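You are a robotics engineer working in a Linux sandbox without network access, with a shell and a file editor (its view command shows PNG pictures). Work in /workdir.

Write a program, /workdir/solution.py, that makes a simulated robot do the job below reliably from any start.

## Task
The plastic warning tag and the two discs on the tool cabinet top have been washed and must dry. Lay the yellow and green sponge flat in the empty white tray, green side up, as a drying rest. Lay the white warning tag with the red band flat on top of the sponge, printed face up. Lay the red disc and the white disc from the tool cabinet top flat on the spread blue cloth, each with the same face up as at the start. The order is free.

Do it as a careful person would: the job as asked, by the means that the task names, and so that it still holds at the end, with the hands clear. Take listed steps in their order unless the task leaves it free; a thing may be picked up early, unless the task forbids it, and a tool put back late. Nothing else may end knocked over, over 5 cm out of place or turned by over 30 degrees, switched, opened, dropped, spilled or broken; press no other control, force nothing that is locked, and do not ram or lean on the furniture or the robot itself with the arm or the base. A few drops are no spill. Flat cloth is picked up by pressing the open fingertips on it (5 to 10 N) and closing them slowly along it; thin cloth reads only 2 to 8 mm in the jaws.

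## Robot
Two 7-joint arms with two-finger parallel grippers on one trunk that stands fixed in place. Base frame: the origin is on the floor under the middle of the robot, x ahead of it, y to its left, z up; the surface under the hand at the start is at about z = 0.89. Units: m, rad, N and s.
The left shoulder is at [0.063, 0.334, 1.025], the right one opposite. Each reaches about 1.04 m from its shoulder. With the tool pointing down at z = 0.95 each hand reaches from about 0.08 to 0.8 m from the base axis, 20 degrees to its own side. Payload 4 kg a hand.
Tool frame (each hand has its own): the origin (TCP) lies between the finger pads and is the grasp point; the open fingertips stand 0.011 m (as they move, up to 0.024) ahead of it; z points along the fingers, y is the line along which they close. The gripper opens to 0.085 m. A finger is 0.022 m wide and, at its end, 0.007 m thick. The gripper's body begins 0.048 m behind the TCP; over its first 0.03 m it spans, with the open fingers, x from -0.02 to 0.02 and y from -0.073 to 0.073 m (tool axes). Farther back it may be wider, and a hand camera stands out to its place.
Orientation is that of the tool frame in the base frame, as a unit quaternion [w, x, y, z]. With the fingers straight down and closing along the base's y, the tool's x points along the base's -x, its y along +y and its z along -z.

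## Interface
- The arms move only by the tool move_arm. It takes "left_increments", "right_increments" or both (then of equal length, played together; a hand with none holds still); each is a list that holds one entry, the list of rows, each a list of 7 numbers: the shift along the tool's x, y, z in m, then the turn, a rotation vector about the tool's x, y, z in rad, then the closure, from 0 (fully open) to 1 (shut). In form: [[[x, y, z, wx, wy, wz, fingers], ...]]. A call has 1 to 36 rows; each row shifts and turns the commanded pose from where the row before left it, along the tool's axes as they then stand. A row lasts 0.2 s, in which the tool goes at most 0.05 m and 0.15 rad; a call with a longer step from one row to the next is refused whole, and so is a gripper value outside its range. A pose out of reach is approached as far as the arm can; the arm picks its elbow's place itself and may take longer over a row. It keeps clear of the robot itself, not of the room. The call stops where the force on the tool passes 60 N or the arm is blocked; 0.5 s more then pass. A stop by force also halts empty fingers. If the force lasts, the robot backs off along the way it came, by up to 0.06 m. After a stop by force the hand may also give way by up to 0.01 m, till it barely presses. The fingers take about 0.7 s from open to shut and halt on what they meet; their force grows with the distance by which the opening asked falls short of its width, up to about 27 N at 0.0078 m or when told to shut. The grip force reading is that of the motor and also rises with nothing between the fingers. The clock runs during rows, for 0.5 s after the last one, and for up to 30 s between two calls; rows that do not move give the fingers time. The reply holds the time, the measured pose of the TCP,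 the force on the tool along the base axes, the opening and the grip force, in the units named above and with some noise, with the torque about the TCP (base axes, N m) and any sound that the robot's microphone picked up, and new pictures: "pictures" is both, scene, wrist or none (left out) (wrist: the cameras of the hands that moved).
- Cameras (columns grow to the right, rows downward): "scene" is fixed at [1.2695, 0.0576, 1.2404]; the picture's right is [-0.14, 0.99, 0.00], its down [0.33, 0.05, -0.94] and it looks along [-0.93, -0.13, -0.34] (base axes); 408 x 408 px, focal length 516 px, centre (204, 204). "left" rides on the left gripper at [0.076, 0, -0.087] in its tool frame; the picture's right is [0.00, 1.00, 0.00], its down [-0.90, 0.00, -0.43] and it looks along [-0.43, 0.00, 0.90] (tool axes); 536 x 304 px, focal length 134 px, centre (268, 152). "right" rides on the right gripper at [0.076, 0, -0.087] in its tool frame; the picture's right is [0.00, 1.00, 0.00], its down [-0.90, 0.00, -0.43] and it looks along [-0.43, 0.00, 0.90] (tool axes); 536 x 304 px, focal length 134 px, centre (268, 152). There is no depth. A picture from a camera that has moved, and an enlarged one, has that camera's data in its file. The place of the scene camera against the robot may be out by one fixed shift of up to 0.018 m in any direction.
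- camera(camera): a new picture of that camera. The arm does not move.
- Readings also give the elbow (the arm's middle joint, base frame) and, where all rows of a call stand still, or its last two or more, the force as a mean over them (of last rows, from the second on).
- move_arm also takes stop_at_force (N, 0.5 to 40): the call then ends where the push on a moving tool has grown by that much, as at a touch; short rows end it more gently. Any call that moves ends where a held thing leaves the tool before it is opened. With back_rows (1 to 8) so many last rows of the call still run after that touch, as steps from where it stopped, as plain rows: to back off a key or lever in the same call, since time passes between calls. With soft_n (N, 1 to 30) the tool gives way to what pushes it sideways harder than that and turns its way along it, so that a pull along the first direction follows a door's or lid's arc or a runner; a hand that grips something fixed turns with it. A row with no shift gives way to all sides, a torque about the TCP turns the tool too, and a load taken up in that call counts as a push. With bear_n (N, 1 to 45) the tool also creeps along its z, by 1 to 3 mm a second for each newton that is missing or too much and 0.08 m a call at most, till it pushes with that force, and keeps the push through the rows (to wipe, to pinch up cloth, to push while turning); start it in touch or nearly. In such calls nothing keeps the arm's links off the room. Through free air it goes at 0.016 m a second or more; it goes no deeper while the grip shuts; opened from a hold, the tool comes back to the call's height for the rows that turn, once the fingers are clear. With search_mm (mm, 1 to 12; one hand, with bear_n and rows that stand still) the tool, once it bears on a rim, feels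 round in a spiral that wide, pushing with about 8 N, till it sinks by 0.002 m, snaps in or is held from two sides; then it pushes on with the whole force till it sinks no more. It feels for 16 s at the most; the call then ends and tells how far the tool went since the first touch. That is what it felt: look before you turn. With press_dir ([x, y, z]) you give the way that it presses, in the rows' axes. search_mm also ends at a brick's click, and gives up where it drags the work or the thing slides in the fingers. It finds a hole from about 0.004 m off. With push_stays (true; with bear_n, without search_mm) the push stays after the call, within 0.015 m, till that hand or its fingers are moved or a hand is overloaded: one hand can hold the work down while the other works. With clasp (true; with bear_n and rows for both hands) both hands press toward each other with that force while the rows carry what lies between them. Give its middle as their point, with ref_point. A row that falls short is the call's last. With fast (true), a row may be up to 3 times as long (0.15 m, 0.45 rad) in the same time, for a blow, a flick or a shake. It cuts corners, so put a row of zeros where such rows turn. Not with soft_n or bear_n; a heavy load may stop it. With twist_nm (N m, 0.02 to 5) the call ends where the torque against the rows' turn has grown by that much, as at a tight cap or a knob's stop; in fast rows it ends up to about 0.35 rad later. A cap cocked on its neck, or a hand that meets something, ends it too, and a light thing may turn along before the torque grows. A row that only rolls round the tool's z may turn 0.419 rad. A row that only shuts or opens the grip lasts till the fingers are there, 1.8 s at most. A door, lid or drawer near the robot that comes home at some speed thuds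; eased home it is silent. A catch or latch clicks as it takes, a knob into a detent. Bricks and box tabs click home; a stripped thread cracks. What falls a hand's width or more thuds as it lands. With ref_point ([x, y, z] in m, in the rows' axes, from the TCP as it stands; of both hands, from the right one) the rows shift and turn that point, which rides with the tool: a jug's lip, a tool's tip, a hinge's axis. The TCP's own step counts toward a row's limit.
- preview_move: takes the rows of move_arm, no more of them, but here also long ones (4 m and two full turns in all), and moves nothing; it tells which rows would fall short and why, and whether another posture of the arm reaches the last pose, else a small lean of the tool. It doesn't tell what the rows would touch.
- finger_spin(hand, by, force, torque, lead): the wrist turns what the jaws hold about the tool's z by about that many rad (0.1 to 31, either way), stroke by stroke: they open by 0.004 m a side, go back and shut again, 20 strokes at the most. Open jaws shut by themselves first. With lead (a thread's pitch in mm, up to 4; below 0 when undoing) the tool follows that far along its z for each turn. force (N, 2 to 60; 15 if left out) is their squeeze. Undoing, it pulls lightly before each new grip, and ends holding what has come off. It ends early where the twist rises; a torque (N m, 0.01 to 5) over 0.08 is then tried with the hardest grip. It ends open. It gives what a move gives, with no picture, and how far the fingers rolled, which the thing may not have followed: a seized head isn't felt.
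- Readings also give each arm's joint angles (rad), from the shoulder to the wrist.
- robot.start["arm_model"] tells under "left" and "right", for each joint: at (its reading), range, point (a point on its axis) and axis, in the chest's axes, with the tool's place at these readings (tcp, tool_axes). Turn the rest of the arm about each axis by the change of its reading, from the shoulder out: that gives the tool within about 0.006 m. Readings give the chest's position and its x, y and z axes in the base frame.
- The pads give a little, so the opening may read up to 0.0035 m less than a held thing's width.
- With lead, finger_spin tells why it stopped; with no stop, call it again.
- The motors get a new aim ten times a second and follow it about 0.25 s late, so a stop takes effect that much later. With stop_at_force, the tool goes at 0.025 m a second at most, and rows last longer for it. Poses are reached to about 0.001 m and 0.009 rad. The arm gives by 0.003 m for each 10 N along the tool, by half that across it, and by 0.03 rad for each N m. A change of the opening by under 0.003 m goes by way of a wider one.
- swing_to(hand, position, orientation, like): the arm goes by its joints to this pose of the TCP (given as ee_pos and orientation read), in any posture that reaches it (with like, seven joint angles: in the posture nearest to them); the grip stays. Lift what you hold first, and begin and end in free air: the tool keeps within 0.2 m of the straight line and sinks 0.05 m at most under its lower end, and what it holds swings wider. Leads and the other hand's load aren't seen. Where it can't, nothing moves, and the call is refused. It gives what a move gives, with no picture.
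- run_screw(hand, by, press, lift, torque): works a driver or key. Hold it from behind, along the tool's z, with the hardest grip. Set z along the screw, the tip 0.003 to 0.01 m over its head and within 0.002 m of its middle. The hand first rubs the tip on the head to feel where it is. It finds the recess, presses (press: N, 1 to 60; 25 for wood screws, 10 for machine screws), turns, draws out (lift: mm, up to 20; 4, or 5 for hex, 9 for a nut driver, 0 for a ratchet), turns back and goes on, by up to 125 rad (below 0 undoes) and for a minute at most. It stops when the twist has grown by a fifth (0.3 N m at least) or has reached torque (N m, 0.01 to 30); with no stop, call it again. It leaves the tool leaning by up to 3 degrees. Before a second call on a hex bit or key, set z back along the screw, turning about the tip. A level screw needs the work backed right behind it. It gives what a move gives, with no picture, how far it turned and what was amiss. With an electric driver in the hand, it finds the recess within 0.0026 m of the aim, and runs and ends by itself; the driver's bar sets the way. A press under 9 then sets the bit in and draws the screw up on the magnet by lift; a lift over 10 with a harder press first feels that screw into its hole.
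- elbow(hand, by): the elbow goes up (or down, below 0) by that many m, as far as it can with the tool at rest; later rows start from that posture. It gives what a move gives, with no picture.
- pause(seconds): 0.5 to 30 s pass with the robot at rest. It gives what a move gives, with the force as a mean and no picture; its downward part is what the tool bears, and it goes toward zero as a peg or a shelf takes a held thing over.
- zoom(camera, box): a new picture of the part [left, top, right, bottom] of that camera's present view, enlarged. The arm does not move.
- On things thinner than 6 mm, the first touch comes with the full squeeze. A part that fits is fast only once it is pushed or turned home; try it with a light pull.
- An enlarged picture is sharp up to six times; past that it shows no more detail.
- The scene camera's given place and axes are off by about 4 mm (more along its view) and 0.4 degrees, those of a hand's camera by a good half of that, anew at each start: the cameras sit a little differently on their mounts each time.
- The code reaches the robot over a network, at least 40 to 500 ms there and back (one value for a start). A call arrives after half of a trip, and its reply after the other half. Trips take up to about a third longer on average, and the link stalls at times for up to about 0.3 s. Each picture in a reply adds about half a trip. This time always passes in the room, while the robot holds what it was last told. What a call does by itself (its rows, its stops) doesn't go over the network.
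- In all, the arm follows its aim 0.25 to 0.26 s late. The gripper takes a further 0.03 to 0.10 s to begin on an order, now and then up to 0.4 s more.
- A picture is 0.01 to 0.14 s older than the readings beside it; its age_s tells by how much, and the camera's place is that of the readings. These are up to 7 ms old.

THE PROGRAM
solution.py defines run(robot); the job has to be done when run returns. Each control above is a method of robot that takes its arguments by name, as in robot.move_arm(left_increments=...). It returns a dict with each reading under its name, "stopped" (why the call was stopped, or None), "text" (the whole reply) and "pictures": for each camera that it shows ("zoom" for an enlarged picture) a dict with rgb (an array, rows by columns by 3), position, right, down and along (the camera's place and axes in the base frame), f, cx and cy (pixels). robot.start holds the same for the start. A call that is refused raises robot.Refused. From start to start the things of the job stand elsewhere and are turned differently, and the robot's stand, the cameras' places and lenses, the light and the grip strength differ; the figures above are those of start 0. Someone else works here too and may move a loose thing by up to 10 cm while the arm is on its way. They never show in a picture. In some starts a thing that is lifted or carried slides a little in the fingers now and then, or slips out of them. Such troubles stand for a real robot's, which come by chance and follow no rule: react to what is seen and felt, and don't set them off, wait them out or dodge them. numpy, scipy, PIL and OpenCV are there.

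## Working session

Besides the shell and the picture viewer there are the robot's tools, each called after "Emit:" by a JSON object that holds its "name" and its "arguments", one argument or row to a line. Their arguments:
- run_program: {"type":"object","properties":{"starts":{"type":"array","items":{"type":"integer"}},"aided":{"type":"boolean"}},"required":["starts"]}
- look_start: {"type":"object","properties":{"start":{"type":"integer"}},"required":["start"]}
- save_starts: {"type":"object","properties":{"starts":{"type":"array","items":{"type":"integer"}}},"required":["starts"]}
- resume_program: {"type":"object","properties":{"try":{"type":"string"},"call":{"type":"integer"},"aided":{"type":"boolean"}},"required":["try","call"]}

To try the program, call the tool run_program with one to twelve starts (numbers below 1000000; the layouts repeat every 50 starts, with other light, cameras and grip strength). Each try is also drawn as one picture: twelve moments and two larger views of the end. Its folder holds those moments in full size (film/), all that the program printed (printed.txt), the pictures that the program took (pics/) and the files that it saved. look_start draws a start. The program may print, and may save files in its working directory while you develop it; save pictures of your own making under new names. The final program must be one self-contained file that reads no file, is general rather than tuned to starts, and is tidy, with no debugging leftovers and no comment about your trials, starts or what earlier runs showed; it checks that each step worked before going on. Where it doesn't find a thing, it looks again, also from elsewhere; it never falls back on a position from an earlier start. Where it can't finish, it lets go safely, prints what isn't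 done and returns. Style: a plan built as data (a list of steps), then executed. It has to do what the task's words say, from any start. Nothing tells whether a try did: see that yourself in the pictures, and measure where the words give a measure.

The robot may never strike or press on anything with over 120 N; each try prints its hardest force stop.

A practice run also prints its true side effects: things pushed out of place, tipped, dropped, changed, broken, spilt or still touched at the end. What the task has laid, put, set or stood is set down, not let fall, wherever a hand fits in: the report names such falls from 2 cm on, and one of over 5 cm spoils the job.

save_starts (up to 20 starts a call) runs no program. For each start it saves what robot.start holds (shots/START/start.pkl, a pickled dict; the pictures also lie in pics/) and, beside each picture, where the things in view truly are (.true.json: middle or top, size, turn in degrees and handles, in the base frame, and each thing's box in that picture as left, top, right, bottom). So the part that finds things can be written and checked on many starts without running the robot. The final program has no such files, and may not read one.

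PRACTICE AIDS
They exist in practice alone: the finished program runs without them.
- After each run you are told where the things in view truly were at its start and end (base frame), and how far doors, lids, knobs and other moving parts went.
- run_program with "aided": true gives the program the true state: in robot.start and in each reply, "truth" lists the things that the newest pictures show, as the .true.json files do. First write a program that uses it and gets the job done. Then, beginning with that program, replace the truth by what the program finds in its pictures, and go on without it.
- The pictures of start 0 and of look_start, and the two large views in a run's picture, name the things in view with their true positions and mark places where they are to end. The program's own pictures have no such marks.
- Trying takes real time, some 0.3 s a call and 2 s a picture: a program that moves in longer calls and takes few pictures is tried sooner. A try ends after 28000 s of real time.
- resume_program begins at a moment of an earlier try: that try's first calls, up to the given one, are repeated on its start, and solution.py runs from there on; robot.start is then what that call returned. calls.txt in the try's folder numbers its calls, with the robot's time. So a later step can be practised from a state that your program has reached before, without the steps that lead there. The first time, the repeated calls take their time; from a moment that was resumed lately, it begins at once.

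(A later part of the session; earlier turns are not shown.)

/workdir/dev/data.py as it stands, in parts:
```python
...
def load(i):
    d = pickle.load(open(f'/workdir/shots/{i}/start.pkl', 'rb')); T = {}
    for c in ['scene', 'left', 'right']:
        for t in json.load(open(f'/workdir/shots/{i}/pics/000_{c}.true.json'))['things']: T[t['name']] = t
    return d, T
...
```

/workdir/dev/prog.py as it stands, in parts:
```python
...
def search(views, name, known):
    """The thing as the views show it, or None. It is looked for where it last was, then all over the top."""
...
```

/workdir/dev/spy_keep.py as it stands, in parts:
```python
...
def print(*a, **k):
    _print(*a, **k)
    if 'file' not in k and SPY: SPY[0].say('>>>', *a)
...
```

Emit:
{"name": "run_program", "arguments": {
  "starts": [65,68,70,74,81,132,135,123],
  "aided": true
}}

```text
start 65: the program ran to its end; ended at 507 s after 244 calls; force stops 0; side effects: none; picture: runs/019_start65/film.png
truly, at the start (base frame, m): sponge middle [0.622, 0.258, 0.906]; white stock tray top [0.41, -0.03, 0.893], turned 90.0 degrees; warning tag middle [0.615, 0.085, 0.891], turned -108.0 degrees; red disc middle [0.592, -0.037, 0.892], turned -108.0 degrees; microfibre cloth middle [0.623, -0.218, 0.893]; white disc middle [0.7, -0.039, 0.892], turned 129.0 degrees; spray bottle trigger middle [0.37, 0.269, 1.07], turned to -0.0 degrees (shut 0.0, open 20.0); spray bottle middle [0.38, 0.24, 1.002], turned -70.0 degrees; stock tray middle [0.41, -0.03, 0.905], turned 90.0 degrees
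truly, at the end (base frame, m): sponge middle [0.413, -0.032, 0.91]; white stock tray top [0.407, -0.029, 0.893], turned 90.0 degrees; warning tag middle [0.412, -0.032, 0.927], turned -97.0 degrees; red disc middle [0.661, -0.212, 0.898], turned -114.0 degrees; microfibre cloth middle [0.623, -0.217, 0.893]; white disc middle [0.66, -0.149, 0.898], turned 127.0 degrees; spray bottle middle [0.38, 0.24, 1.002], turned -70.0 degrees; stock tray middle [0.407, -0.029, 0.905], turned 90.0 degrees
truly, parts that move: spray bottle trigger turns from 0 (shut) to 20 (open) degrees: -0 at the start, -0 to -0 on the way, -0 at the end; top tool cabinet drawer slides from 0 (shut) to 415 (open) mm: 0 at the start, 0 to 0 on the way, 0 at the end; parts scale tare button slides from 0 (shut) to 2 (open) mm: -0 at the start, -0 to -0 on the way, -0 at the end
setback: FORCED DROP of the red disc at margin -0.000
setback: FORCED DROP of the red disc at margin 0.026
setback: FORCED DROP of the white disc at margin 0.005
setback: FORCED DROP of the sponge at margin -0.017
setback: FORCED DROP of the sponge at margin 0.027
setback: FORCED DROP of the tag at margin -0.030
setback: FORCED DROP of the tag at margin 0.020
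done: the red disc flat on the cloth
done: the white disc flat on the cloth
done: the sponge flat in the tray, green side up
done: the tag flat on the sponge, printed face up

start 68: the program ran to its end; ended at 505 s after 245 calls; force stops 0; side effects: none; picture: runs/019_start68/film.png
truly, at the start (base frame, m): sponge middle [0.728, 0.213, 0.906]; white stock tray top [0.41, -0.03, 0.893], turned 90.0 degrees; warning tag middle [0.676, 0.106, 0.891], turned 19.0 degrees; red disc middle [0.557, -0.051, 0.892], turned 90.0 degrees; microfibre cloth middle [0.623, -0.218, 0.893]; white disc middle [0.702, -0.041, 0.892], turned 117.0 degrees; stock tray middle [0.41, -0.03, 0.905], turned 90.0 degrees; spray bottle trigger middle [0.37, 0.269, 1.07], turned to -0.0 degrees (shut 0.0, open 20.0); spray bottle middle [0.38, 0.24, 1.002], turned -70.0 degrees
truly, at the end (base frame, m): sponge middle [0.407, -0.025, 0.91]; white stock tray top [0.405, -0.029, 0.893], turned 90.0 degrees; warning tag middle [0.408, -0.024, 0.927], turned 91.0 degrees; red disc middle [0.649, -0.22, 0.898], turned 78.0 degrees; microfibre cloth middle [0.623, -0.217, 0.893]; white disc middle [0.655, -0.147, 0.898], turned 113.0 degrees; spray bottle trigger middle [0.37, 0.269, 1.07], turned to -0.0 degrees (shut 0.0, open 20.0); spray bottle middle [0.38, 0.24, 1.002], turned -70.0 degrees; stock tray middle [0.405, -0.029, 0.905], turned 90.0 degrees
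truly, parts that move: spray bottle trigger turns from 0 (shut) to 20 (open) degrees: -0 at the start, -0 to -0 on the way, -0 at the end; top tool cabinet drawer slides from 0 (shut) to 415 (open) mm: 0 at the start, 0 to 0 on the way, 0 at the end; second tool cabinet drawer slides from 0 (shut) to 415 (open) mm: 0 at the start, 0 to 0 on the way, 0 at the end; third tool cabinet drawer slides from 0 (shut) to 415 (open) mm: 0 at the start, 0 to 0 on the way, 0 at the end
setback: FORCED DROP of the red disc at margin -0.004
setback: FORCED DROP of the red disc at margin 0.023
setback: FORCED DROP of the white disc at margin 0.006
setback: FORCED DROP of the sponge at margin -0.024
setback: FORCED DROP of the sponge at margin 0.024
setback: FORCED DROP of the tag at margin -0.030
setback: FORCED DROP of the tag at margin 0.016
done: the red disc flat on the cloth
done: the white disc flat on the cloth
done: the sponge flat in the tray, green side up
done: the tag flat on the sponge, printed face up

start 70: the program ran to its end; ended at 461 s after 240 calls; force stops 0; side effects: none; picture: runs/019_start70/film.png
truly, at the start (base frame, m): sponge middle [0.537, 0.241, 0.906]; white stock tray top [0.41, -0.03, 0.893], turned 90.0 degrees; warning tag middle [0.683, 0.216, 0.891], turned -155.0 degrees; red disc middle [0.555, 0.138, 0.892], turned -148.0 degrees; microfibre cloth middle [0.624, -0.218, 0.893]; white disc middle [0.704, 0.031, 0.892], turned -92.0 degrees; spray bottle trigger middle [0.369, 0.269, 1.07], turned to -0.0 degrees (shut 0.0, open 20.0); spray bottle middle [0.38, 0.24, 1.002], turned -70.0 degrees; stock tray middle [0.41, -0.03, 0.905], turned 90.0 degrees
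truly, at the end (base frame, m): sponge middle [0.409, -0.03, 0.91]; white stock tray top [0.407, -0.034, 0.893], turned 90.0 degrees; warning tag middle [0.41, -0.025, 0.927], turned -91.0 degrees; red disc middle [0.659, -0.221, 0.898], turned -152.0 degrees; microfibre cloth middle [0.623, -0.218, 0.893]; white disc middle [0.658, -0.152, 0.898], turned -97.0 degrees; spray bottle trigger middle [0.369, 0.269, 1.07], turned to -0.0 degrees (shut 0.0, open 20.0); spray bottle middle [0.38, 0.24, 1.002], turned -70.0 degrees; stock tray middle [0.407, -0.034, 0.905], turned 90.0 degrees
truly, parts that move: spray bottle trigger turns from 0 (shut) to 20 (open) degrees: -0 at the start, -0 to -0 on the way, -0 at the end; top tool cabinet drawer slides from 0 (shut) to 415 (open) mm: 0 at the start, 0 to 0 on the way, 0 at the end
setback: FORCED DROP of the red disc at margin 0.003
setback: FORCED DROP of the red disc at margin 0.017
setback: FORCED DROP of the white disc at margin 0.003
setback: FORCED DROP of the sponge at margin -0.010
setback: FORCED DROP of the sponge at margin 0.022
setback: FORCED DROP of the tag at margin -0.029
setback: FORCED DROP of the tag at margin 0.015
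done: the red disc flat on the cloth
done: the white disc flat on the cloth
done: the sponge flat in the tray, green side up
done: the tag flat on the sponge, printed face up

start 74: the program ran to its end; ended at 504 s after 247 calls; force stops 0; side effects: none; picture: runs/019_start74/film.png
truly, at the start (base frame, m): sponge middle [0.554, 0.238, 0.906]; white stock tray top [0.46, -0.03, 0.893], turned 90.0 degrees; warning tag middle [0.702, 0.117, 0.891], turned 141.0 degrees; red disc middle [0.588, -0.026, 0.892], turned -57.0 degrees; microfibre cloth middle [0.673, -0.218, 0.893]; white disc middle [0.747, -0.024, 0.892], turned -48.0 degrees; spray bottle trigger middle [0.42, 0.269, 1.07], turned to -0.0 degrees (shut 0.0, open 20.0); stock tray middle [0.46, -0.03, 0.905], turned 90.0 degrees; spray bottle middle [0.43, 0.24, 1.002], turned -70.0 degrees; top tool cabinet drawer middle [0.703, -0.03, 0.776], slid to 0.0 (shut 0.0, open 0.415)
truly, at the end (base frame, m): sponge middle [0.454, -0.03, 0.91]; white stock tray top [0.454, -0.03, 0.893], turned 90.0 degrees; warning tag middle [0.45, -0.03, 0.927], turned 89.0 degrees; red disc middle [0.649, -0.121, 0.898], turned -59.0 degrees; microfibre cloth middle [0.673, -0.218, 0.893]; white disc middle [0.707, -0.219, 0.898], turned -49.0 degrees; spray bottle middle [0.43, 0.24, 1.002], turned -70.0 degrees; stock tray middle [0.454, -0.03, 0.905], turned 90.0 degrees
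truly, parts that move: spray bottle trigger turns from 0 (shut) to 20 (open) degrees: -0 at the start, -0 to -0 on the way, -0 at the end; top tool cabinet drawer slides from 0 (shut) to 415 (open) mm: 0 at the start, 0 to 0 on the way, 0 at the end; second tool cabinet drawer slides from 0 (shut) to 415 (open) mm: 0 at the start, 0 to 0 on the way, 0 at the end; third tool cabinet drawer slides from 0 (shut) to 415 (open) mm: 0 at the start, 0 to 0 on the way, 0 at the end
setback: FORCED DROP of the red disc at margin 0.002
setback: FORCED DROP of the red disc at margin 0.029
setback: FORCED DROP of the white disc at margin 0.012
setback: FORCED DROP of the sponge at margin -0.012
setback: FORCED DROP of the sponge at margin 0.003
setback: the left hand stopped in row 8 (left hand): the held thing left the tool; the commanded pose is now the measured one
setback: FORCED DROP of the tag at margin -0.032
setback: FORCED DROP of the tag at margin 0.039
done: the red disc flat on the cloth
done: the white disc flat on the cloth
done: the sponge flat in the tray, green side up
done: the tag flat on the sponge, printed face up

start 81: the program ran to its end; ended at 794 s after 411 calls; force stops 0; side effects: none; picture: runs/019_start81/film.png
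truly, at the start (base frame, m): sponge middle [0.711, 0.174, 0.906]; white stock tray top [0.41, -0.08, 0.893], turned 90.0 degrees; warning tag middle [0.538, 0.131, 0.891], turned -175.0 degrees; red disc middle [0.539, 0.026, 0.892], turned 54.0 degrees; microfibre cloth middle [0.623, -0.268, 0.893]; white disc middle [0.735, -0.042, 0.892], turned 4.0 degrees; stock tray middle [0.41, -0.08, 0.905], turned 90.0 degrees; spray bottle trigger middle [0.37, 0.219, 1.07], turned to -0.0 degrees (shut 0.0, open 20.0); spray bottle middle [0.38, 0.19, 1.002], turned -70.0 degrees
truly, at the end (base frame, m): sponge middle [0.412, -0.086, 0.91]; white stock tray top [0.408, -0.076, 0.893], turned 90.0 degrees; warning tag middle [0.421, -0.086, 0.927], turned 86.0 degrees; red disc middle [0.666, -0.189, 0.898], turned 68.0 degrees; microfibre cloth middle [0.626, -0.26, 0.893]; white disc middle [0.66, -0.264, 0.898], turned 0.0 degrees; spray bottle trigger middle [0.37, 0.219, 1.07], turned to -0.0 degrees (shut 0.0, open 20.0); spray bottle middle [0.38, 0.19, 1.002], turned -70.0 degrees; stock tray middle [0.408, -0.076, 0.905], turned 90.0 degrees; top tool cabinet drawer middle [0.653, -0.08, 0.776], slid to 0.0 (shut 0.0, open 0.415)
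truly, parts that move: spray bottle trigger turns from 0 (shut) to 20 (open) degrees: -0 at the start, -0 to -0 on the way, -0 at the end; top tool cabinet drawer slides from 0 (shut) to 415 (open) mm: 0 at the start, 0 to 0 on the way, 0 at the end; second tool cabinet drawer slides from 0 (shut) to 415 (open) mm: 0 at the start, 0 to 0 on the way, 0 at the end
setback: FORCED DROP of the red disc at margin -0.009
setback: no good grasp on the red disc
setback: no good grasp on the red disc
setback: FORCED DROP of the white disc at margin 0.004
setback: FORCED DROP of the sponge at margin -0.019
setback: FORCED DROP of the sponge at margin 0.023
setback: the right hand stopped in row 19 (right hand): the held thing left the tool; the commanded pose is now the measured one
setback: no good grasp on the tag
setback: no good grasp on the tag
setback: FORCED DROP of the red disc at margin 0.015
setback: the right hand stopped in row 1 (right hand): the held thing left the tool; the commanded pose is now the measured one
setback: FORCED DROP of the tag at margin -0.005
setback: FORCED DROP of the tag at margin 0.042
done: the red disc flat on the cloth
done: the white disc flat on the cloth
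done: the sponge flat in the tray, green side up
done: the tag flat on the sponge, printed face up

start 132: the program ran to its end; ended at 1149 s after 480 calls; force stops 0; side effects: stock tray was pushed out of place; picture: runs/019_start132/film.png
truly, at the start (base frame, m): sponge middle [0.626, -0.187, 0.906]; white stock tray top [0.79, 0.03, 0.893], turned -90.0 degrees; warning tag middle [0.506, -0.214, 0.891], turned -28.0 degrees; red disc middle [0.595, -0.061, 0.892], turned -91.0 degrees; microfibre cloth middle [0.577, 0.218, 0.893]; white disc middle [0.445, 0.016, 0.892], turned -179.0 degrees; top tool cabinet drawer middle [0.547, 0.03, 0.776], slid to 0.0 (shut 0.0, open 0.415); spray bottle middle [0.82, -0.24, 1.002], turned 110.0 degrees
truly, at the end (base frame, m): sponge middle [0.806, -0.06, 0.91]; white stock tray top [0.81, -0.062, 0.893], turned -87.0 degrees; warning tag middle [0.806, -0.062, 0.927], turned -86.0 degrees; red disc middle [0.541, 0.218, 0.898], turned -94.0 degrees; microfibre cloth middle [0.575, 0.218, 0.893]; white disc middle [0.538, 0.15, 0.898], turned 178.0 degrees; spray bottle trigger middle [0.83, -0.269, 1.07], turned to -0.0 degrees (shut 0.0, open 20.0); spray bottle middle [0.82, -0.24, 1.002], turned 110.0 degrees; top tool cabinet drawer middle [0.547, 0.03, 0.776], slid to 0.0 (shut 0.0, open 0.415); stock tray middle [0.81, -0.062, 0.905], turned -87.0 degrees
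truly, parts that move: top tool cabinet drawer slides from 0 (shut) to 415 (open) mm: 0 at the start, 0 to 0 on the way, 0 at the end; spray bottle trigger turns from 0 (shut) to 20 (open) degrees: -0 at the start, -0 to -0 on the way, -0 at the end; emergency stop button slides from 0 (shut) to 8 (open) mm: 0 at the start, 0 to 0 on the way, 0 at the end; parts scale tare button slides from 0 (shut) to 2 (open) mm: -0 at the start, -0 to -0 on the way, -0 at the end; second tool cabinet drawer slides from 0 (shut) to 415 (open) mm: 0 at the start, 0 to 0 on the way, 0 at the end; third tool cabinet drawer slides from 0 (shut) to 415 (open) mm: 0 at the start, 0 to 0 on the way, 0 at the end
setback: FORCED DROP of the red disc at margin 0.004
setback: FORCED DROP of the red disc at margin 0.016
setback: FORCED DROP of the white disc at margin -0.003
setback: FORCED DROP of the sponge at margin -0.035
setback: FORCED DROP of the sponge at margin 0.031
setback: the tray was not felt where it should be
setback: the left hand stopped in row 4 (left hand): the held thing left the tool; the commanded pose is now the measured one
setback: the left hand stopped in row 19 (left hand): the held thing left the tool; the commanded pose is now the measured one
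setback: FORCED DROP of the tag at margin -0.016
setback: the tag is not where it was
setback: no good grasp on the tag
setback: no good grasp on the tag
setback: no good grasp on the tag
setback: FORCED DROP of the tag at margin 0.005
done: the red disc flat on the cloth
done: the white disc flat on the cloth
done: the sponge flat in the tray, green side up
done: the tag flat on the sponge, printed face up

start 135: the program ran to its end; ended at 676 s after 321 calls; force stops 0; side effects: disc red doesn't lie flat; picture: runs/019_start135/film.png
truly, at the start (base frame, m): sponge middle [0.546, 0.206, 0.906]; white stock tray top [0.41, -0.03, 0.893], turned 90.0 degrees; warning tag middle [0.703, 0.176, 0.891], turned 169.0 degrees; red disc middle [0.596, -0.025, 0.892], turned -42.0 degrees; microfibre cloth middle [0.624, -0.218, 0.893]; white disc middle [0.703, 0.003, 0.892], turned -15.0 degrees; spray bottle trigger middle [0.369, 0.269, 1.07], turned to -0.0 degrees (shut 0.0, open 20.0); spray bottle middle [0.38, 0.24, 1.002], turned -70.0 degrees; stock tray middle [0.41, -0.03, 0.905], turned 90.0 degrees; top tool cabinet drawer middle [0.653, -0.03, 0.776], slid to 0.0 (shut 0.0, open 0.415)
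truly, at the end (base frame, m): sponge middle [0.404, -0.028, 0.91]; white stock tray top [0.403, -0.03, 0.893], turned 90.0 degrees; warning tag middle [0.53, -0.029, 0.891], turned -90.0 degrees; red disc middle [0.618, -0.083, 0.898], turned -40.0 degrees; microfibre cloth middle [0.625, -0.218, 0.893]; white disc middle [0.655, -0.223, 0.898], turned -20.0 degrees; spray bottle trigger middle [0.369, 0.269, 1.07], turned to -0.0 degrees (shut 0.0, open 20.0); spray bottle middle [0.38, 0.24, 1.002], turned -70.0 degrees; stock tray middle [0.403, -0.03, 0.905], turned 90.0 degrees
truly, parts that move: spray bottle trigger turns from 0 (shut) to 20 (open) degrees: -0 at the start, -0 to -0 on the way, -0 at the end; top tool cabinet drawer slides from 0 (shut) to 415 (open) mm: 0 at the start, 0 to 0 on the way, 0 at the end
setback: FORCED DROP of the red disc at margin -0.007
setback: no good grasp on the red disc
setback: no good grasp on the red disc
setback: FORCED DROP of the white disc at margin 0.007
setback: FORCED DROP of the sponge at margin -0.008
setback: FORCED DROP of the sponge at margin 0.003
setback: FORCED DROP of the tag at margin -0.003
setback: the right hand fell short of its aim
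setback: the right hand fell short of its aim
setback: the right hand fell short of its aim
setback: the right hand fell short of its aim
setback: the right hand fell short of its aim
setback: the right hand fell short of its aim
setback: the right hand fell short of its aim
setback: the right hand fell short of its aim
setback: the right hand fell short of its aim
setback: the right hand fell short of its aim
setback: the right hand fell short of its aim
setback: the right hand fell short of its aim
setback: the right hand fell short of its aim
setback: the right hand fell short of its aim
setback: the right hand fell short of its aim
setback: the right hand fell short of its aim
NOT done: the red disc flat on the cloth
done: the white disc flat on the cloth
done: the sponge flat in the tray, green side up
NOT done: the tag flat on the sponge, printed face up

start 123: the program ran to its end; ended at 1077 s after 507 calls; force stops 0; side effects: none; picture: runs/019_start123/film.png
truly, at the start (base frame, m): sponge middle [0.565, 0.22, 0.906]; white stock tray top [0.441, -0.099, 0.893], turned 101.0 degrees; warning tag middle [0.74, 0.093, 0.891], turned -57.0 degrees; red disc middle [0.592, -0.03, 0.892], turned -15.0 degrees; microfibre cloth middle [0.674, -0.268, 0.893]; white disc middle [0.64, 0.1, 0.892], turned -23.0 degrees; spray bottle trigger middle [0.419, 0.219, 1.07], turned to -0.0 degrees (shut 0.0, open 20.0); spray bottle middle [0.43, 0.19, 1.002], turned -70.0 degrees; stock tray middle [0.441, -0.099, 0.905], turned 101.0 degrees
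truly, at the end (base frame, m): sponge middle [0.439, -0.101, 0.91]; white stock tray top [0.438, -0.1, 0.893], turned 101.0 degrees; warning tag middle [0.442, -0.099, 0.927], turned -80.0 degrees; red disc middle [0.665, -0.17, 0.898], turned -18.0 degrees; microfibre cloth middle [0.672, -0.264, 0.893]; white disc middle [0.708, -0.266, 0.898], turned -14.0 degrees; spray bottle trigger middle [0.419, 0.219, 1.07], turned to -0.0 degrees (shut 0.0, open 20.0); spray bottle middle [0.43, 0.19, 1.002], turned -70.0 degrees; stock tray middle [0.438, -0.1, 0.905], turned 101.0 degrees
truly, parts that move: spray bottle trigger turns from 0 (shut) to 20 (open) degrees: -0 at the start, -0 to -0 on the way, -0 at the end; top tool cabinet drawer slides from 0 (shut) to 415 (open) mm: 0 at the start, 0 to 0 on the way, 0 at the end; second tool cabinet drawer slides from 0 (shut) to 415 (open) mm: 0 at the start, 0 to 0 on the way, 0 at the end
setback: FORCED DROP of the red disc at margin -0.010
setback: no good grasp on the red disc
setback: no good grasp on the red disc
setback: FORCED DROP of the white disc at margin -0.010
setback: no good grasp on the white disc
setback: no good grasp on the white disc
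setback: FORCED DROP of the sponge at margin -0.013
setback: FORCED DROP of the sponge at margin 0.002
setback: the left hand stopped in row 4 (left hand): the held thing left the tool; the commanded pose is now the measured one
setback: FORCED DROP of the tag at margin -0.000
setback: FORCED DROP of the tag at margin 0.024
setback: no good grasp on the red disc
setback: FORCED DROP of the red disc at margin 0.027
setback: no good grasp on the white disc
setback: no good grasp on the white disc
done: the red disc flat on the cloth
done: the white disc flat on the cloth
done: the sponge flat in the tray, green side up
done: the tag flat on the sponge, printed face up
```

```bash
cd /workdir; grep -n '>>>' runs/019_start135/log.txt | head -12; awk '/fell short/{c++} c<3' runs/019_start135/log.txt | tail -32 | cut -c1-230
```

```text
22:>>> setback: FORCED DROP of the red disc at margin -0.007
59:>>> setback: no good grasp on the red disc
96:>>> setback: no good grasp on the red disc
115:>>> setback: FORCED DROP of the white disc at margin 0.007
157:>>> setback: FORCED DROP of the sponge at margin -0.008
175:>>> setback: FORCED DROP of the sponge at margin 0.003
218:>>> setback: FORCED DROP of the tag at margin -0.003
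226:>>> setback: the right hand fell short of its aim
232:>>> setback: the right hand fell short of its aim
238:>>> setback: the right hand fell short of its aim
244:>>> setback: the right hand fell short of its aim
250:>>> setback: the right hand fell short of its aim
208 t=400.5 pick               l n= 1 [ 0.703  0.171  0.917  1.369 -0.298] e [ 0 -1  0  0 -2] roll -0 F [ 0.9 -0.2  0.4] w 0.0782 g 0.0 el [ 6 37 -6] q7 1.59  
209 t=404.1 feel_down<pick     l n=17 [ 0.704  0.172  0.906  1.369 -0.298] e [ 0  1  7  0 -2] roll -0 F [-0.8 -0.1  0.4] w 0.0782 g 0.3 el [ 8 40 -5] q7 1.59 stopped in row 15 (left hand): the force on the tool changed 
210 t=405.1 pick               l n= 2 [ 0.704  0.172  0.906  1.369 -0.298] e [ 0  1  1  0 -2] roll -0 F [ 0.  -0.6  1.3] w 0.0782 g 0.5 el [ 6 40 -4] q7 1.59  
211 t=406.4 pick               l n= 3 [ 0.704  0.173  0.912  1.367 -0.292] e [ 0  0  2 -2  4] roll 0 F [-0.2  1.   2.7] w 0.0592 g 20.8 el [ 4 38 -8] q7 1.59  
212 t=407.6 pick               l n= 3 [ 0.704  0.173  0.912  1.367 -0.292] e [ 0  0  2 -2  4] roll 0 F [-0.6  0.1  3.5] w 0.0592 g 20.4 el [ 4 38 -8] q7 1.59  
213 t=409.0 pick               l n= 4 [ 0.704  0.174  0.925  1.367 -0.292] e [ 0  0  0 -2  4] roll 0 F [-0.7 -0.2 -0.9] w 0.0592 g 20.5 el [ 7 36 -9] q7 1.59  
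214 t=414.1 travel<carry       l n=21 [ 0.545 -0.027  0.925  3.128 -0.297] e [-1  0 -2 -6 -5] roll -4 F [-1.1 -0.1 -0.1] w 0.0592 g 21.4 el [-30 -35  -3] q7 -0.65  
215 look#51 x1 0.7s  clo[-3  2  0]-1 red[ 3 -2 -5]-0/[ 0. -0.]t15 spo[ 2  1 -1]0 tra[2 1 0]0
216 look#52 x1 0.3s  red[ 2 -1 -5]-0/[ 0. -0.]t15 tag[ 1  1 -1]0 whi[ 1  1 -1]-0
217 t=416.8 carry              l n= 3 [ 0.545 -0.027  0.926  3.128 -0.299] e [ 0  0  1  0 -2] roll -2 F [-0.1  0.  -0.4] w 0.0592 g 21.2 el [-30 -36  -4] q7 -0.65  
218 t=419.4 travel<carry       l n= 9 [ 0.481 -0.028  0.961  3.135 -0.291] e [1 0 2 4 4] roll 1 F [-0.2 -0.1 -0.3] w 0.0592 g 21.1 el [-29 -31  -3] q7 -0.76  
219 t=421.0 travel<carry       l n= 3 [ 0.481 -0.027  0.961  3.135 -0.291] e [1 1 2 4 4] roll 1 F [-0.2  0.   0. ] w 0.0779 g 0.1 el [-29 -31  -4] q7 -0.76  
>>> setback: FORCED DROP of the tag at margin -0.003
220 t=422.3 let_go<recover     l n= 3 [ 0.481 -0.027  0.961  3.135 -0.291] e [0 0 0 0 0] roll 1 F [ 0.2  0.1 -0.3] w 0.085 g 0.1 el [-29 -31  -4] q7 -0.76  
221 t=423.3 let_go<recover     l n= 2 [ 0.48  -0.027  0.99   3.135 -0.291] e [-1  0  0  0  0] roll 1 F [-0.7 -0.1 -0.9] w 0.085 g 0.0 el [-28 -29  -2] q7 -0.75  
222 t=426.6 travel<survey      l n=13 [0.499 0.15  1.19  1.568 0.   ] e [-1  0  0 -3  0] roll -3 F [0.  0.7 0.5] w 0.085 g 0.0 el [-1 -3  4] q7 1.21  
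223 t=430.3 travel<survey      r n=15 [ 0.499 -0.15   1.189  4.712  0.003] e [-1  0 -1  0  3] roll -6 F [ 0.1  0.5 -0.6] w 0.085 g 0.2 el [ 96 -92 -48] q7 0.73  
225 look#53 x2 2.5s  cab[ 0.541 -0.029  0.89 ]90 clo[-3  2  0]-1 red[ 2 -1 -5]-0/[ 0. -0.]t15 spo[ 1  1 -1]0 tag[1 2 0]0 tra[2 1 0]0 whi[ 1  1 -1]-0
226 t=437.4 travel<park        l n=15 [0.33  0.379 1.189 3.496 0.004] e [ 0 -1 -1  1  4] roll 1 F [0.  0.4 0.3] w 0.085 g 0.0 el [-3 15  0] q7 -0.22  
227 t=439.1 travel<approach    r n=13 [ 0.508 -0.118  1.129  4.289  0.075] e [ -20  -91  163 1144 -221] roll 6 F [-0.7 -0.2  0.2] w 0.0784 g 0.2 el [ 129 -104  -84] q7 0.13  SHORT
>>> setback: the right hand fell short of its aim
228 t=442.8 travel<survey      l n=15 [0.5   0.15  1.19  1.568 0.006] e [ 0  0  0 -3  6] roll 0 F [-0.1  0.4  0.4] w 0.085 g 0.0 el [-2 -3  0] q7 1.21  
229 t=444.5 travel<survey      r n= 5 [ 0.499 -0.151  1.19   4.71  -0.004] e [-1 -1  0 -3 -4] roll 1 F [-0.2 -1.   0.5] w 0.0852 g 0.0 el [ 103 -103  -57] q7 0.69  
231 look#54 x2 2.6s  cab[ 0.541 -0.029  0.89 ]90 clo[-3  2  0]-1 red[ 2 -1 -5]-0/[ 0. -0.]t15 spo[ 1  1 -1]0 tag[1 2 0]0 tra[2 1 0]0 whi[ 1  1 -1]-0
232 t=451.9 travel<park        l n=15 [ 0.33   0.38   1.188  3.493 -0.001] e [ 0  0 -2 -1 -1] roll 6 F [0.5 0.1 0.9] w 0.085 g 0.0 el [-3 19 -1] q7 -0.21  
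233 t=453.5 travel<approach    r n=13 [ 0.506 -0.118  1.129  4.293  0.078] e [ -22  -90  163 1148 -219] roll 2 F [-0.9  0.5 -0.2] w 0.0786 g 0.0 el [ 130 -105  -84] q7 0.13  SHORT
>>> setback: the right hand fell short of its aim
234 t=457.1 travel<survey      l n=15 [0.499 0.149 1.19  1.571 0.003] e [-1 -1  0  0  3] roll 3 F [-0.8 -0.2 -0.2] w 0.085 g 0.1 el [-3 -3  1] q7 1.21  
235 t=458.8 travel<survey      r n= 5 [ 0.5   -0.151  1.191  4.718 -0.001] e [ 0 -1  1  6 -1] roll -1 F [ 0.7  0.1 -0.2] w 0.0852 g 0.0 el [ 103 -100  -54] q7 0.71  
237 look#55 x2 2.5s  cab[ 0.541 -0.029  0.89 ]90 clo[-3  2  0]-1 red[ 2 -1 -5]-0/[ 0. -0.]t15 spo[ 1  1 -1]0 tag[1 2 0]0 tra[2 1 0]0 whi[ 1  1 -1]-0
238 t=467.3 travel<park        l n=17 [0.33  0.38  1.19  3.77  0.001] e [0 0 0 2 1] roll 4 F [-0.3 -0.8 -0.8] w 0.085 g 0.1 el [-7 20 -2] q7 -0.49  
239 t=469.5 travel<approach    r n= 9 [ 0.599 -0.097  1.004  4.609 -0.006] e [-21 -13  35  18  -6] roll -0 F [0.6 0.3 0.2] w 0.0601 g 0.0 el [ 108 -125 -102] q7 0.53  SHORT
```

```bash
cd /workdir && awk '/FORCED DROP of the red/{p=1} p{print; if(++n>42) exit}' runs/019_start135/log.txt | grep -v 'travel<survey' | cut -c1-200
```

```text
>>> setback: FORCED DROP of the red disc at margin -0.007
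 24 t= 55.7 let_go<recover     r n= 3 [ 0.615 -0.083  0.926  1.559  0.   ] e [0 0 0 0 0] roll 0 F [0.2 0.  0.1] w 0.078 g 0.0 el [-31 100 -28] q7 -1.65  
 25 t= 57.3 let_go<recover     r n= 4 [ 0.616 -0.083  0.99   1.559 -0.   ] e [1 1 0 0 0] roll 6 F [0.1 0.1 0.3] w 0.078 g 0.1 el [-24  87 -23] q7 -1.71  
 29 look#4 x2 1.8s  cab[ 0.541 -0.029  0.89 ]90 clo[ 0 -1  0]-1 red[ 2  2 -4]-0/[0. 0.]t14 spo[2 1 0]-0 tag[ 2 -1  0]-0 tra[1 1 0]-0 whi[ 3 -1  0]-0
 30 t= 74.2 travel<park        l n=17 [ 0.328  0.379  1.189  3.774 -0.004] e [-2 -1 -1  5 -4] roll 8 F [-0.4 -0.3 -0.1] w 0.0853 g 0.1 el [-7 22  0] q7 -0.52  
 31 t= 76.7 travel<approach    r n= 9 [ 0.618 -0.078  0.968  4.715  0.001] e [ 0  1 -1  3  1] roll -1 F [ 0.8 -0.3 -0.4] w 0.0599 g 0.1 el [-6 18  0] q7 1.23  
 32 look#5 x1 0.3s  red[-1 -1 -4]-0/[-0. -0.]t14 tra[1 1 0]-0 whi[1 3 0]-0
 33 t= 80.2 approach           r n=12 [ 0.613 -0.082  0.924  4.707  0.   ] e [ 0  0  0 -3  0] roll 0 F [ 1.1 -0.1 -0.5] w 0.0599 g 0.1 el [-7 21 -3] q7 1.23  
 34 look#6 x1 0.3s  red[-1  3  3]-0/[ 1. -9.]t14 whi[2 3 0]-0
 35 t= 81.9 approach           r n= 3 [ 0.613 -0.082  0.964  4.707  0.   ] e [-1  0  0 -3  0] roll 0 F [-0.4  0.   0.6] w 0.0599 g 0.1 el [-7 20  1] q7 1.23  
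 36 t= 84.3 travel<approach    r n= 2 [ 0.614 -0.079  0.976  4.707  0.   ] e [ 0  0 -1 -3  0] roll 0 F [-0.2  0.  -0.3] w 0.0599 g 0.1 el [-8 18  0] q7 1.22  
 37 look#7 x1 0.2s  clo[ 0 -1  0]-1 red[-1 -1 -4]-0/[ 0. -0.]t14 tra[1 1 0]-0 whi[1 3 0]-0
 38 t= 88.1 approach           r n=14 [ 0.614 -0.082  0.924  4.707  0.   ] e [0 0 0 4 0] roll 0 F [-0.3  0.6 -0.1] w 0.0599 g 0.0 el [-9 18  2] q7 1.23  
 39 look#8 x1 0.3s  red[-1  2  3]-0/[ 1. -9.]t14 whi[2 3 0]-0
 40 t= 90.0 approach           r n= 3 [ 0.614 -0.082  0.965  4.707  0.   ] e [0 0 1 4 0] roll 0 F [ 0.3 -0.9 -0.6] w 0.0599 g 0.1 el [-11  19   2] q7 1.22  
 41 t= 92.2 travel<approach    r n= 2 [ 0.614 -0.08   0.978  4.707  0.   ] e [ 0 -1  1  4  0] roll 0 F [-0.8 -0.5  0. ] w 0.0599 g 0.1 el [-7 20 -1] q7 1.22  
 42 look#9 x1 0.3s  clo[ 0 -1  0]-1 red[-1  0 -4]-0/[ 0. -0.]t14 tra[1 1 0]-0 whi[1 3 0]-0
 43 t= 96.2 approach           r n=14 [ 0.614 -0.081  0.922  4.687  0.   ] e [  0   0  -2 -10   0] roll 0 F [-0.3 -0.3 -0.6] w 0.0599 g 0.0 el [-9 22  1] q7 1.22  
 44 look#10 x1 0.2s  red[-1  3  4]-0/[ 2. -7.]t14 whi[2 3 0]-0
 45 t= 97.8 approach           r n= 3 [ 0.613 -0.081  0.963  4.69   0.   ] e [ 0  1 -1 -7  0] roll 0 F [-0.2  0.1 -0.5] w 0.0599 g 0.0 el [-11  21   1] q7 1.21  
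 46 t=100.3 travel<approach    r n= 2 [ 0.613 -0.078  0.976  4.69   0.   ] e [-1  0 -1 -7  0] roll 0 F [ 0.3 -0.8 -0.5] w 0.0599 g 0.0 el [-6 19 -1] q7 1.20  
 47 look#11 x1 0.4s  clo[ 0 -1  0]-1 red[-1  0 -4]-0/[ 0. -0.]t14 tra[1 1 0]-0 whi[1 3 0]-0
 48 t=104.3 approach           r n=14 [ 0.615 -0.081  0.924  4.664  0.   ] e [1 1 0 6 0] roll -3 F [ 0.3 -0.6 -0.7] w 0.0599 g 0.0 el [-7 20  0] q7 1.19  
 49 look#12 x1 0.2s  red[-1  2  3]-0/[ 2. -9.]t14 whi[2 3 0]-0
 50 t=106.0 approach           r n= 3 [ 0.615 -0.08   0.965  4.664  0.   ] e [0 1 1 6 0] roll 0 F [-0.5 -0.9  0.2] w 0.0599 g 0.0 el [-8 23  1] q7 1.18  
 51 t=108.7 travel<approach    r n= 2 [ 0.614 -0.077  0.977  4.664  0.   ] e [0 1 0 6 0] roll -3 F [-0.8 -0.3 -0.5] w 0.0599 g 0.1 el [-7 18  1] q7 1.17  
 52 look#13 x1 0.4s  clo[ 0 -1  0]-1 red[-1 -1 -4]-0/[ 0. -0.]t14 tra[1 1 0]-0 whi[1 3 0]-0
 53 t=112.7 approach           r n=14 [ 0.615 -0.081  0.924  4.636  0.001] e [ 1  1  0 -4  1] roll -1 F [ 0.  -0.2  0.4] w 0.0599 g 0.0 el [-10  24  -1] q7 1.17  
 54 look#14 x1 0.3s  red[-1  3  3]-0/[ 2. -9.]t14 whi[2 3 0]-0
 55 t=114.4 approach           r n= 3 [ 0.615 -0.082  0.963  4.637 -0.001] e [ 2  0 -1 -2 -1] roll 1 F [-0.5 -0.6 -1.1] w 0.0599 g 0.0 el [-10  24   2] q7 1.17  
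 56 t=116.8 travel<approach    r n= 2 [ 0.615 -0.078  0.976  4.637 -0.001] e [ 1  0 -1 -2 -1] roll 1 F [-0.4  0.2  0.3] w 0.0599 g 0.1 el [-9 22  1] q7 1.16  
 57 look#15 x1 0.5s  clo[ 0 -1  0]-1 red[-1  0 -4]-0/[ 0. -0.]t14 tra[1 1 0]-0 whi[1 3 0]-0
 58 t=121.1 approach           r n=14 [ 0.614 -0.081  0.924  4.599 -0.003] e [ 0  0  0 -7 -3] roll -0 F [-0.3  0.8  0. ] w 0.0599 g 0.1 el [-13  22   1] q7 1.13  
 59 look#16 x1 0.2s  red[-1  2  3]-0/[ 3. -9.]t14 whi[2 3 0]-0
 60 t=122.8 approach           r n= 3 [ 0.613 -0.081  0.965  4.599 -0.001] e [-1  0  1 -7 -1] roll 1 F [ 0.2 -0.5  0.4] w 0.0599 g 0.1 el [-11  20  -1] q7 1.12  
>>> setback: no good grasp on the red disc
 61 t=124.0 let_go<recover     r n= 3 [ 0.613 -0.081  0.965  4.599 -0.001] e [0 0 0 0 0] roll 1 F [-0.3  0.3  0.2] w 0.0839 g 0.1 el [-11  20  -1] q7 1.12  
 62 t=125.1 let_go<recover     r n= 2 [ 0.613 -0.082  0.991  4.599 -0.001] e [ 0 -1  1  0  0] roll 1 F [ 0.5  0.4 -0.3] w 0.0839 g 0.1 el [-11  22   2] q7 1.13  
 66 look#17 x2 1.9s  cab[ 0.541 -0.029  0.89 ]90 clo[ 0 -1  0]-1 red[-1  2  3]-0/[ 3. -9.]t14 spo[2 1 0]-0 tag[ 2 -1  0]-0 tra[1 1 0]-0 whi[2 3 0]-0
```

```bash
cd /workdir && grep -E ' r n=' runs/019_start135/log.txt | awk '{print}' | sed -E 's/ e \[[^]]*\] roll [-0-9]+ F \[[^]]*\]//' | sed -n '52,100p' | cut -c1-150
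```

```text
 93 t=182.9 travel<approach    r n= 2 [ 0.614 -0.079  0.977  4.741 -0.   ] w 0.0597 g 0.0 el [-7 18  0] q7 1.25  
 95 t=186.8 approach           r n=14 [ 0.615 -0.081  0.924  4.712  0.   ] w 0.0597 g 0.0 el [-7 22 -1] q7 1.25  
 97 t=188.5 approach           r n= 3 [ 0.614 -0.081  0.964  4.712 -0.001] w 0.06 g 0.0 el [-8 21  2] q7 1.24  
 98 t=189.8 let_go<recover     r n= 3 [ 0.614 -0.081  0.964  4.712  0.   ] w 0.084 g 0.1 el [-9 21  2] q7 1.24  
 99 t=191.0 let_go<recover     r n= 2 [ 0.614 -0.081  0.989  4.712 -0.001] w 0.084 g 0.1 el [-9 20 -1] q7 1.23  
101 t=197.3 travel<survey      r n= 8 [ 0.5   -0.15   1.19   4.712 -0.003] w 0.084 g 0.0 el [-6 17  0] q7 1.25  
105 t=209.3 travel<approach    r n=11 [ 0.706  0.007  0.969  3.873 -0.241] w 0.0602 g 0.0 el [-10  23   1] q7 0.38  
107 t=212.6 approach           r n=11 [ 0.705  0.005  0.925  3.872 -0.244] w 0.0602 g 0.0 el [-13  35  -3] q7 0.43  
109 t=213.9 pick               r n= 1 [ 0.705  0.005  0.926  3.872 -0.244] w 0.0602 g 0.0 el [-13  35  -3] q7 0.43  
110 t=218.4 feel_down<pick     r n=22 [ 0.704  0.005  0.911  3.871 -0.245] w 0.0602 g 0.1 el [-15  32  -3] q7 0.44 stopped in row 19 (right hand): the
111 t=219.5 pick               r n= 2 [ 0.704  0.005  0.911  3.871 -0.245] w 0.0602 g 1.0 el [-16  32   1] q7 0.44  
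112 t=220.7 pick               r n= 3 [ 0.704  0.004  0.915  3.863 -0.249] w 0.0399 g 39.8 el [-12  35  -2] q7 0.43  
113 t=221.9 pick               r n= 3 [ 0.704  0.004  0.915  3.863 -0.249] w 0.0399 g 39.7 el [-12  35  -2] q7 0.43  
114 t=223.4 pick               r n= 4 [ 0.704  0.005  0.927  3.865 -0.249] w 0.0399 g 39.8 el [-14  35  -3] q7 0.42  
115 t=225.8 travel<carry       r n= 8 [ 0.684 -0.099  0.929  3.873 -0.251] w 0.0399 g 39.8 el [-10  35  -1] q7 0.62  
116 t=227.3 travel<carry       r n= 3 [ 0.684 -0.098  0.929  3.873 -0.251] w 0.054 g 0.1 el [-8 36 -4] q7 0.62  
117 t=228.6 let_go<recover     r n= 3 [ 0.684 -0.098  0.929  3.873 -0.251] w 0.078 g 0.1 el [-8 36 -4] q7 0.62  
118 t=230.0 let_go<recover     r n= 4 [ 0.684 -0.1    0.991  3.873 -0.251] w 0.078 g 0.0 el [-9 32 -2] q7 0.58  
120 t=236.5 travel<survey      r n= 9 [ 0.499 -0.15   1.191  4.712  0.004] w 0.0848 g 0.0 el [-2 12  1] q7 1.24  
124 t=247.3 travel<approach    r n=10 [ 0.685 -0.097  0.973  4.711 -0.003] w 0.0598 g 0.0 el [-8  9  7] q7 1.26  
126 t=251.2 approach           r n=12 [ 0.682 -0.099  0.927  4.71  -0.001] w 0.0598 g 0.1 el [-4 12  1] q7 1.27  
128 t=252.5 pick               r n= 1 [ 0.682 -0.099  0.927  4.71  -0.001] w 0.0598 g 0.0 el [-5 13  1] q7 1.27  
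129 t=256.7 feel_down<pick     r n=21 [ 0.682 -0.099  0.913  4.71  -0.001] w 0.0598 g 0.5 el [-3 13  0] q7 1.27 stopped in row 18 (right hand): the fo
130 t=258.4 pick               r n= 5 [ 0.682 -0.099  0.917  4.71  -0.001] w 0.0598 g 0.0 el [-1 14 -4] q7 1.27  
131 t=260.0 pick               r n= 3 [ 0.682 -0.099  0.917  4.705  0.003] w 0.04 g 38.6 el [-4 11  0] q7 1.26  
132 t=261.3 pick               r n= 3 [ 0.682 -0.099  0.917  4.705  0.003] w 0.04 g 37.8 el [-4 11  0] q7 1.26  
133 t=262.7 pick               r n= 4 [ 0.681 -0.099  0.933  4.704  0.003] w 0.04 g 38.3 el [-5 12  5] q7 1.26  
134 t=265.2 travel<carry       r n= 8 [ 0.659 -0.22   0.93   4.669 -0.   ] w 0.04 g 38.3 el [-2 14  1] q7 1.41  
136 t=266.8 carry              r n= 3 [ 0.659 -0.22   0.93   4.669 -0.   ] w 0.04 g 38.0 el [-2 14  1] q7 1.41  
137 t=267.9 put                r n= 2 [ 0.655 -0.222  0.929  4.613  0.008] w 0.04 g 38.1 el [-7 20 -1] q7 1.36  
138 t=269.0 put                r n= 2 [ 0.655 -0.222  0.924  4.613  0.01 ] w 0.04 g 38.2 el [-3 16  2] q7 1.36  
139 t=271.6 feel_down<put      r n=15 [ 0.655 -0.222  0.917  4.613  0.008] w 0.04 g 38.0 el [-2 17 -1] q7 1.36 stopped in row 10 (right hand): the for
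140 t=272.6 put                r n= 2 [ 0.655 -0.222  0.918  4.613  0.008] w 0.04 g 38.2 el [-4 17  1] q7 1.36  
141 t=274.2 let_go<put         r n= 3 [ 0.655 -0.222  0.918  4.613  0.008] w 0.0537 g 0.2 el [-4 17  1] q7 1.36  
142 t=275.6 let_go<put         r n= 4 [ 0.655 -0.222  0.978  4.612  0.008] w 0.0537 g 0.0 el [-5 17 -1] q7 1.35  
144 t=280.2 travel<park        r n=15 [ 0.331 -0.378  1.192  2.743 -0.003] w 0.0537 g 0.0 el [ -3 -21  -1] q7 -0.28  
162 t=314.4 travel<survey      r n=16 [ 0.5   -0.151  1.189  4.71  -0.001] w 0.0854 g 0.1 el [-8 11 -3] q7 1.24  
166 t=325.1 travel<approach    r n=13 [ 0.494 -0.023  1.008  3.093  0.154] w 0.0824 g 0.0 el [-27  47  -7] q7 -0.42  
168 t=328.1 approach           r n= 8 [ 0.494 -0.026  0.978  3.086  0.156] w 0.0824 g 0.1 el [-27  49  -3] q7 -0.41  
170 t=329.7 pick               r n= 1 [ 0.496 -0.026  0.979  3.077  0.164] w 0.0824 g 0.1 el [-27  47  -7] q7 -0.41  
171 t=332.2 pick               r n= 9 [ 0.496 -0.026  0.944  3.077  0.164] w 0.0824 g 0.0 el [-29  55  -4] q7 -0.38  
172 t=333.8 pick               r n= 3 [ 0.496 -0.026  0.945  3.077  0.164] w 0.0496 g 6.0 el [-28  55  -4] q7 -0.38  
173 t=335.1 pick               r n= 3 [ 0.496 -0.026  0.944  3.077  0.164] w 0.0496 g 5.7 el [-29  55  -4] q7 -0.38  
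174 t=336.7 pick               r n= 5 [ 0.497 -0.025  0.964  3.077  0.162] w 0.0496 g 4.8 el [-26  54  -7] q7 -0.40  
175 t=338.5 travel<carry       r n= 5 [ 0.472 -0.021  0.965  3.15  -0.034] w 0.0496 g 5.0 el [-38  52  -7] q7 -0.42  
176 t=340.0 travel<carry       r n= 3 [ 0.472 -0.021  0.965  3.15  -0.034] w 0.0722 g 0.0 el [-38  52  -7] q7 -0.42  
177 t=341.4 let_go<recover     r n= 3 [ 0.472 -0.021  0.965  3.15  -0.034] w 0.085 g 0.1 el [-38  52  -7] q7 -0.42  
178 t=342.5 let_go<recover     r n= 2 [ 0.471 -0.022  0.99   3.148 -0.036] w 0.085 g 0.1 el [-33  51  -8] q7 -0.43  
180 t=349.6 travel<survey      r n=13 [ 0.499 -0.151  1.19   4.71  -0.006] w 0.085 g 0.0 el [-11  18   3] q7 1.26  
```

```bash
cd /workdir && python3 - <<'EOF'
import re,glob,numpy as np
for f in sorted(glob.glob('runs/01[5-9]_*/log.txt')):
    mx={'l':0,'r':0}; short=0
    for l in open(f):
        m=re.search(r' ([lr]) n=.* el \[([^]]*)\]',l)
        if m:
            mx[m[1]]=max(mx[m[1]],np.linalg.norm([float(x) for x in m[2].split()])); short+='SHORT' in l
    print(f.split('/')[1],int(mx['l']),int(mx['r']),short or '',end=' | ')
EOF
python3 - <<'EOF'
import pickle
s=pickle.load(open('/workdir/shots/0/start.pkl','rb'))
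for side in ('left','right'):
    m=s['arm_model'][side]
    print(side,[ (j['range']) for j in (m['joints'] if 'joints' in m else m)] if not isinstance(m,dict) or 'joints' in m else m)
EOF
```

```text
015_start15 77 66  | 015_start18 96 65  | 015_start19 80 116  | 015_start20 67 48  | 015_start21 98 61  | 015_start22 143 52  | 015_start23 122 51  | 015_start4 49 106  | 017_start24 100 87  | 017_start25 169 53  | 017_start26 61 105  | 017_start27 66 70  | 017_start30 91 54  | 017_start31 132 97  | 017_start33 132 83  | 017_start34 63 103  | 017_start35 60 46  | 017_start36 57 59  | 017_start37 69 78  | 018_start101 91 126  | 018_start155 68 48  | 018_start206 79 53  | 018_start258 121 67  | 018_start310 77 103  | 018_start362 41 131  | 018_start414 73 61  | 018_start466 62 59  | 018_start50 110 70  | 018_start517 104 69  | 018_start79 41 74  | 018_start82 137 204  | 019_start123 94 47  | 019_start132 67 162  | 019_start135 72 205 16 | 019_start65 112 46  | 019_start68 59 122  | 019_start70 154 93  | 019_start74 147 64  | 019_start81 75 113  | left {'at': [0.62902, 0.03107, 0.10158, 1.35822, -0.00279, 1.75196, 2.61398], 'range': [[-3.05433, 3.05433], [-2.19911, 2.19911], [-3.05433, 3.05433], [0.03491, 2.53073], [-3.05433, 3.05433], [-2.04204, 2.04204], [-3.05433, 3.05433]], 'point': [[0.06, 0.33, -0.1284], [0.0632, 0.3343, 0.0], [0.0722, 0.3356, 0.2103], [0.0743, 0.3263, 0.4205], [0.2482, 0.2175, 0.4582], [0.3381, 0.1648, 0.4773], [0.3381, 0.1647, 0.3098]], 'axis': [[0.0, 0.0, -1.0], [0.5883, 0.8086, 0.0], [0.0252, -0.0183, 0.9995], [0.5034, 0.864, 0.0032], [0.8495, -0.4956, 0.1806], [0.5039, 0.8638, 0.0004], [0.0007, 0.0001, -1.0]], 'slides': [False, False, False, False, False, False, False], 'tcp': [0.3382, 0.1647, 0.1678], 'tool_axes': [[-1.0, 0.0005, -0.0007], [0.0005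, 1.0, 0.0001], [0.0007, 0.0001, -1.0]]}
right {'at': [0.59725, 0.11554, -0.01117, 1.33884, 0.00105, 1.68704, 2.53335], 'range': [[-3.05433, 3.05433], [-2.19911, 2.19911], [-3.05433, 3.05433], [0.03491, 2.53073], [-3.05433, 3.05433], [-2.04204, 2.04204], [-3.05433, 3.05433]], 'point': [[0.06, -0.33, -0.1284], [0.063, -0.3344, 0.0], [0.0867, -0.3261, 0.209], [0.1031, -0.3072, 0.418], [0.2693, -0.1837, 0.4422], [0.3555, -0.1234, 0.4545], [0.3554, -0.1232, 0.287]], 'axis': [[0.0, 0.0, 1.0], [-0.5624, 0.8269, 0.0], [-0.0953, -0.0648, -0.9933], [-0.5716, 0.8206, 0.0013], [-0.8151, -0.5676, -0.1162], [-0.5715, 0.8206, 0.0003], [0.0, -0.0003, 1.0]], 'slides': [False, False, False, False, False, False, False], 'tcp': [0.3554, -0.1232, 0.145], 'tool_axes': [[-1.0, 0.0, 0.0], [0.0, 1.0, 0.0003], [0.0, 0.0003, -1.0]]}
```

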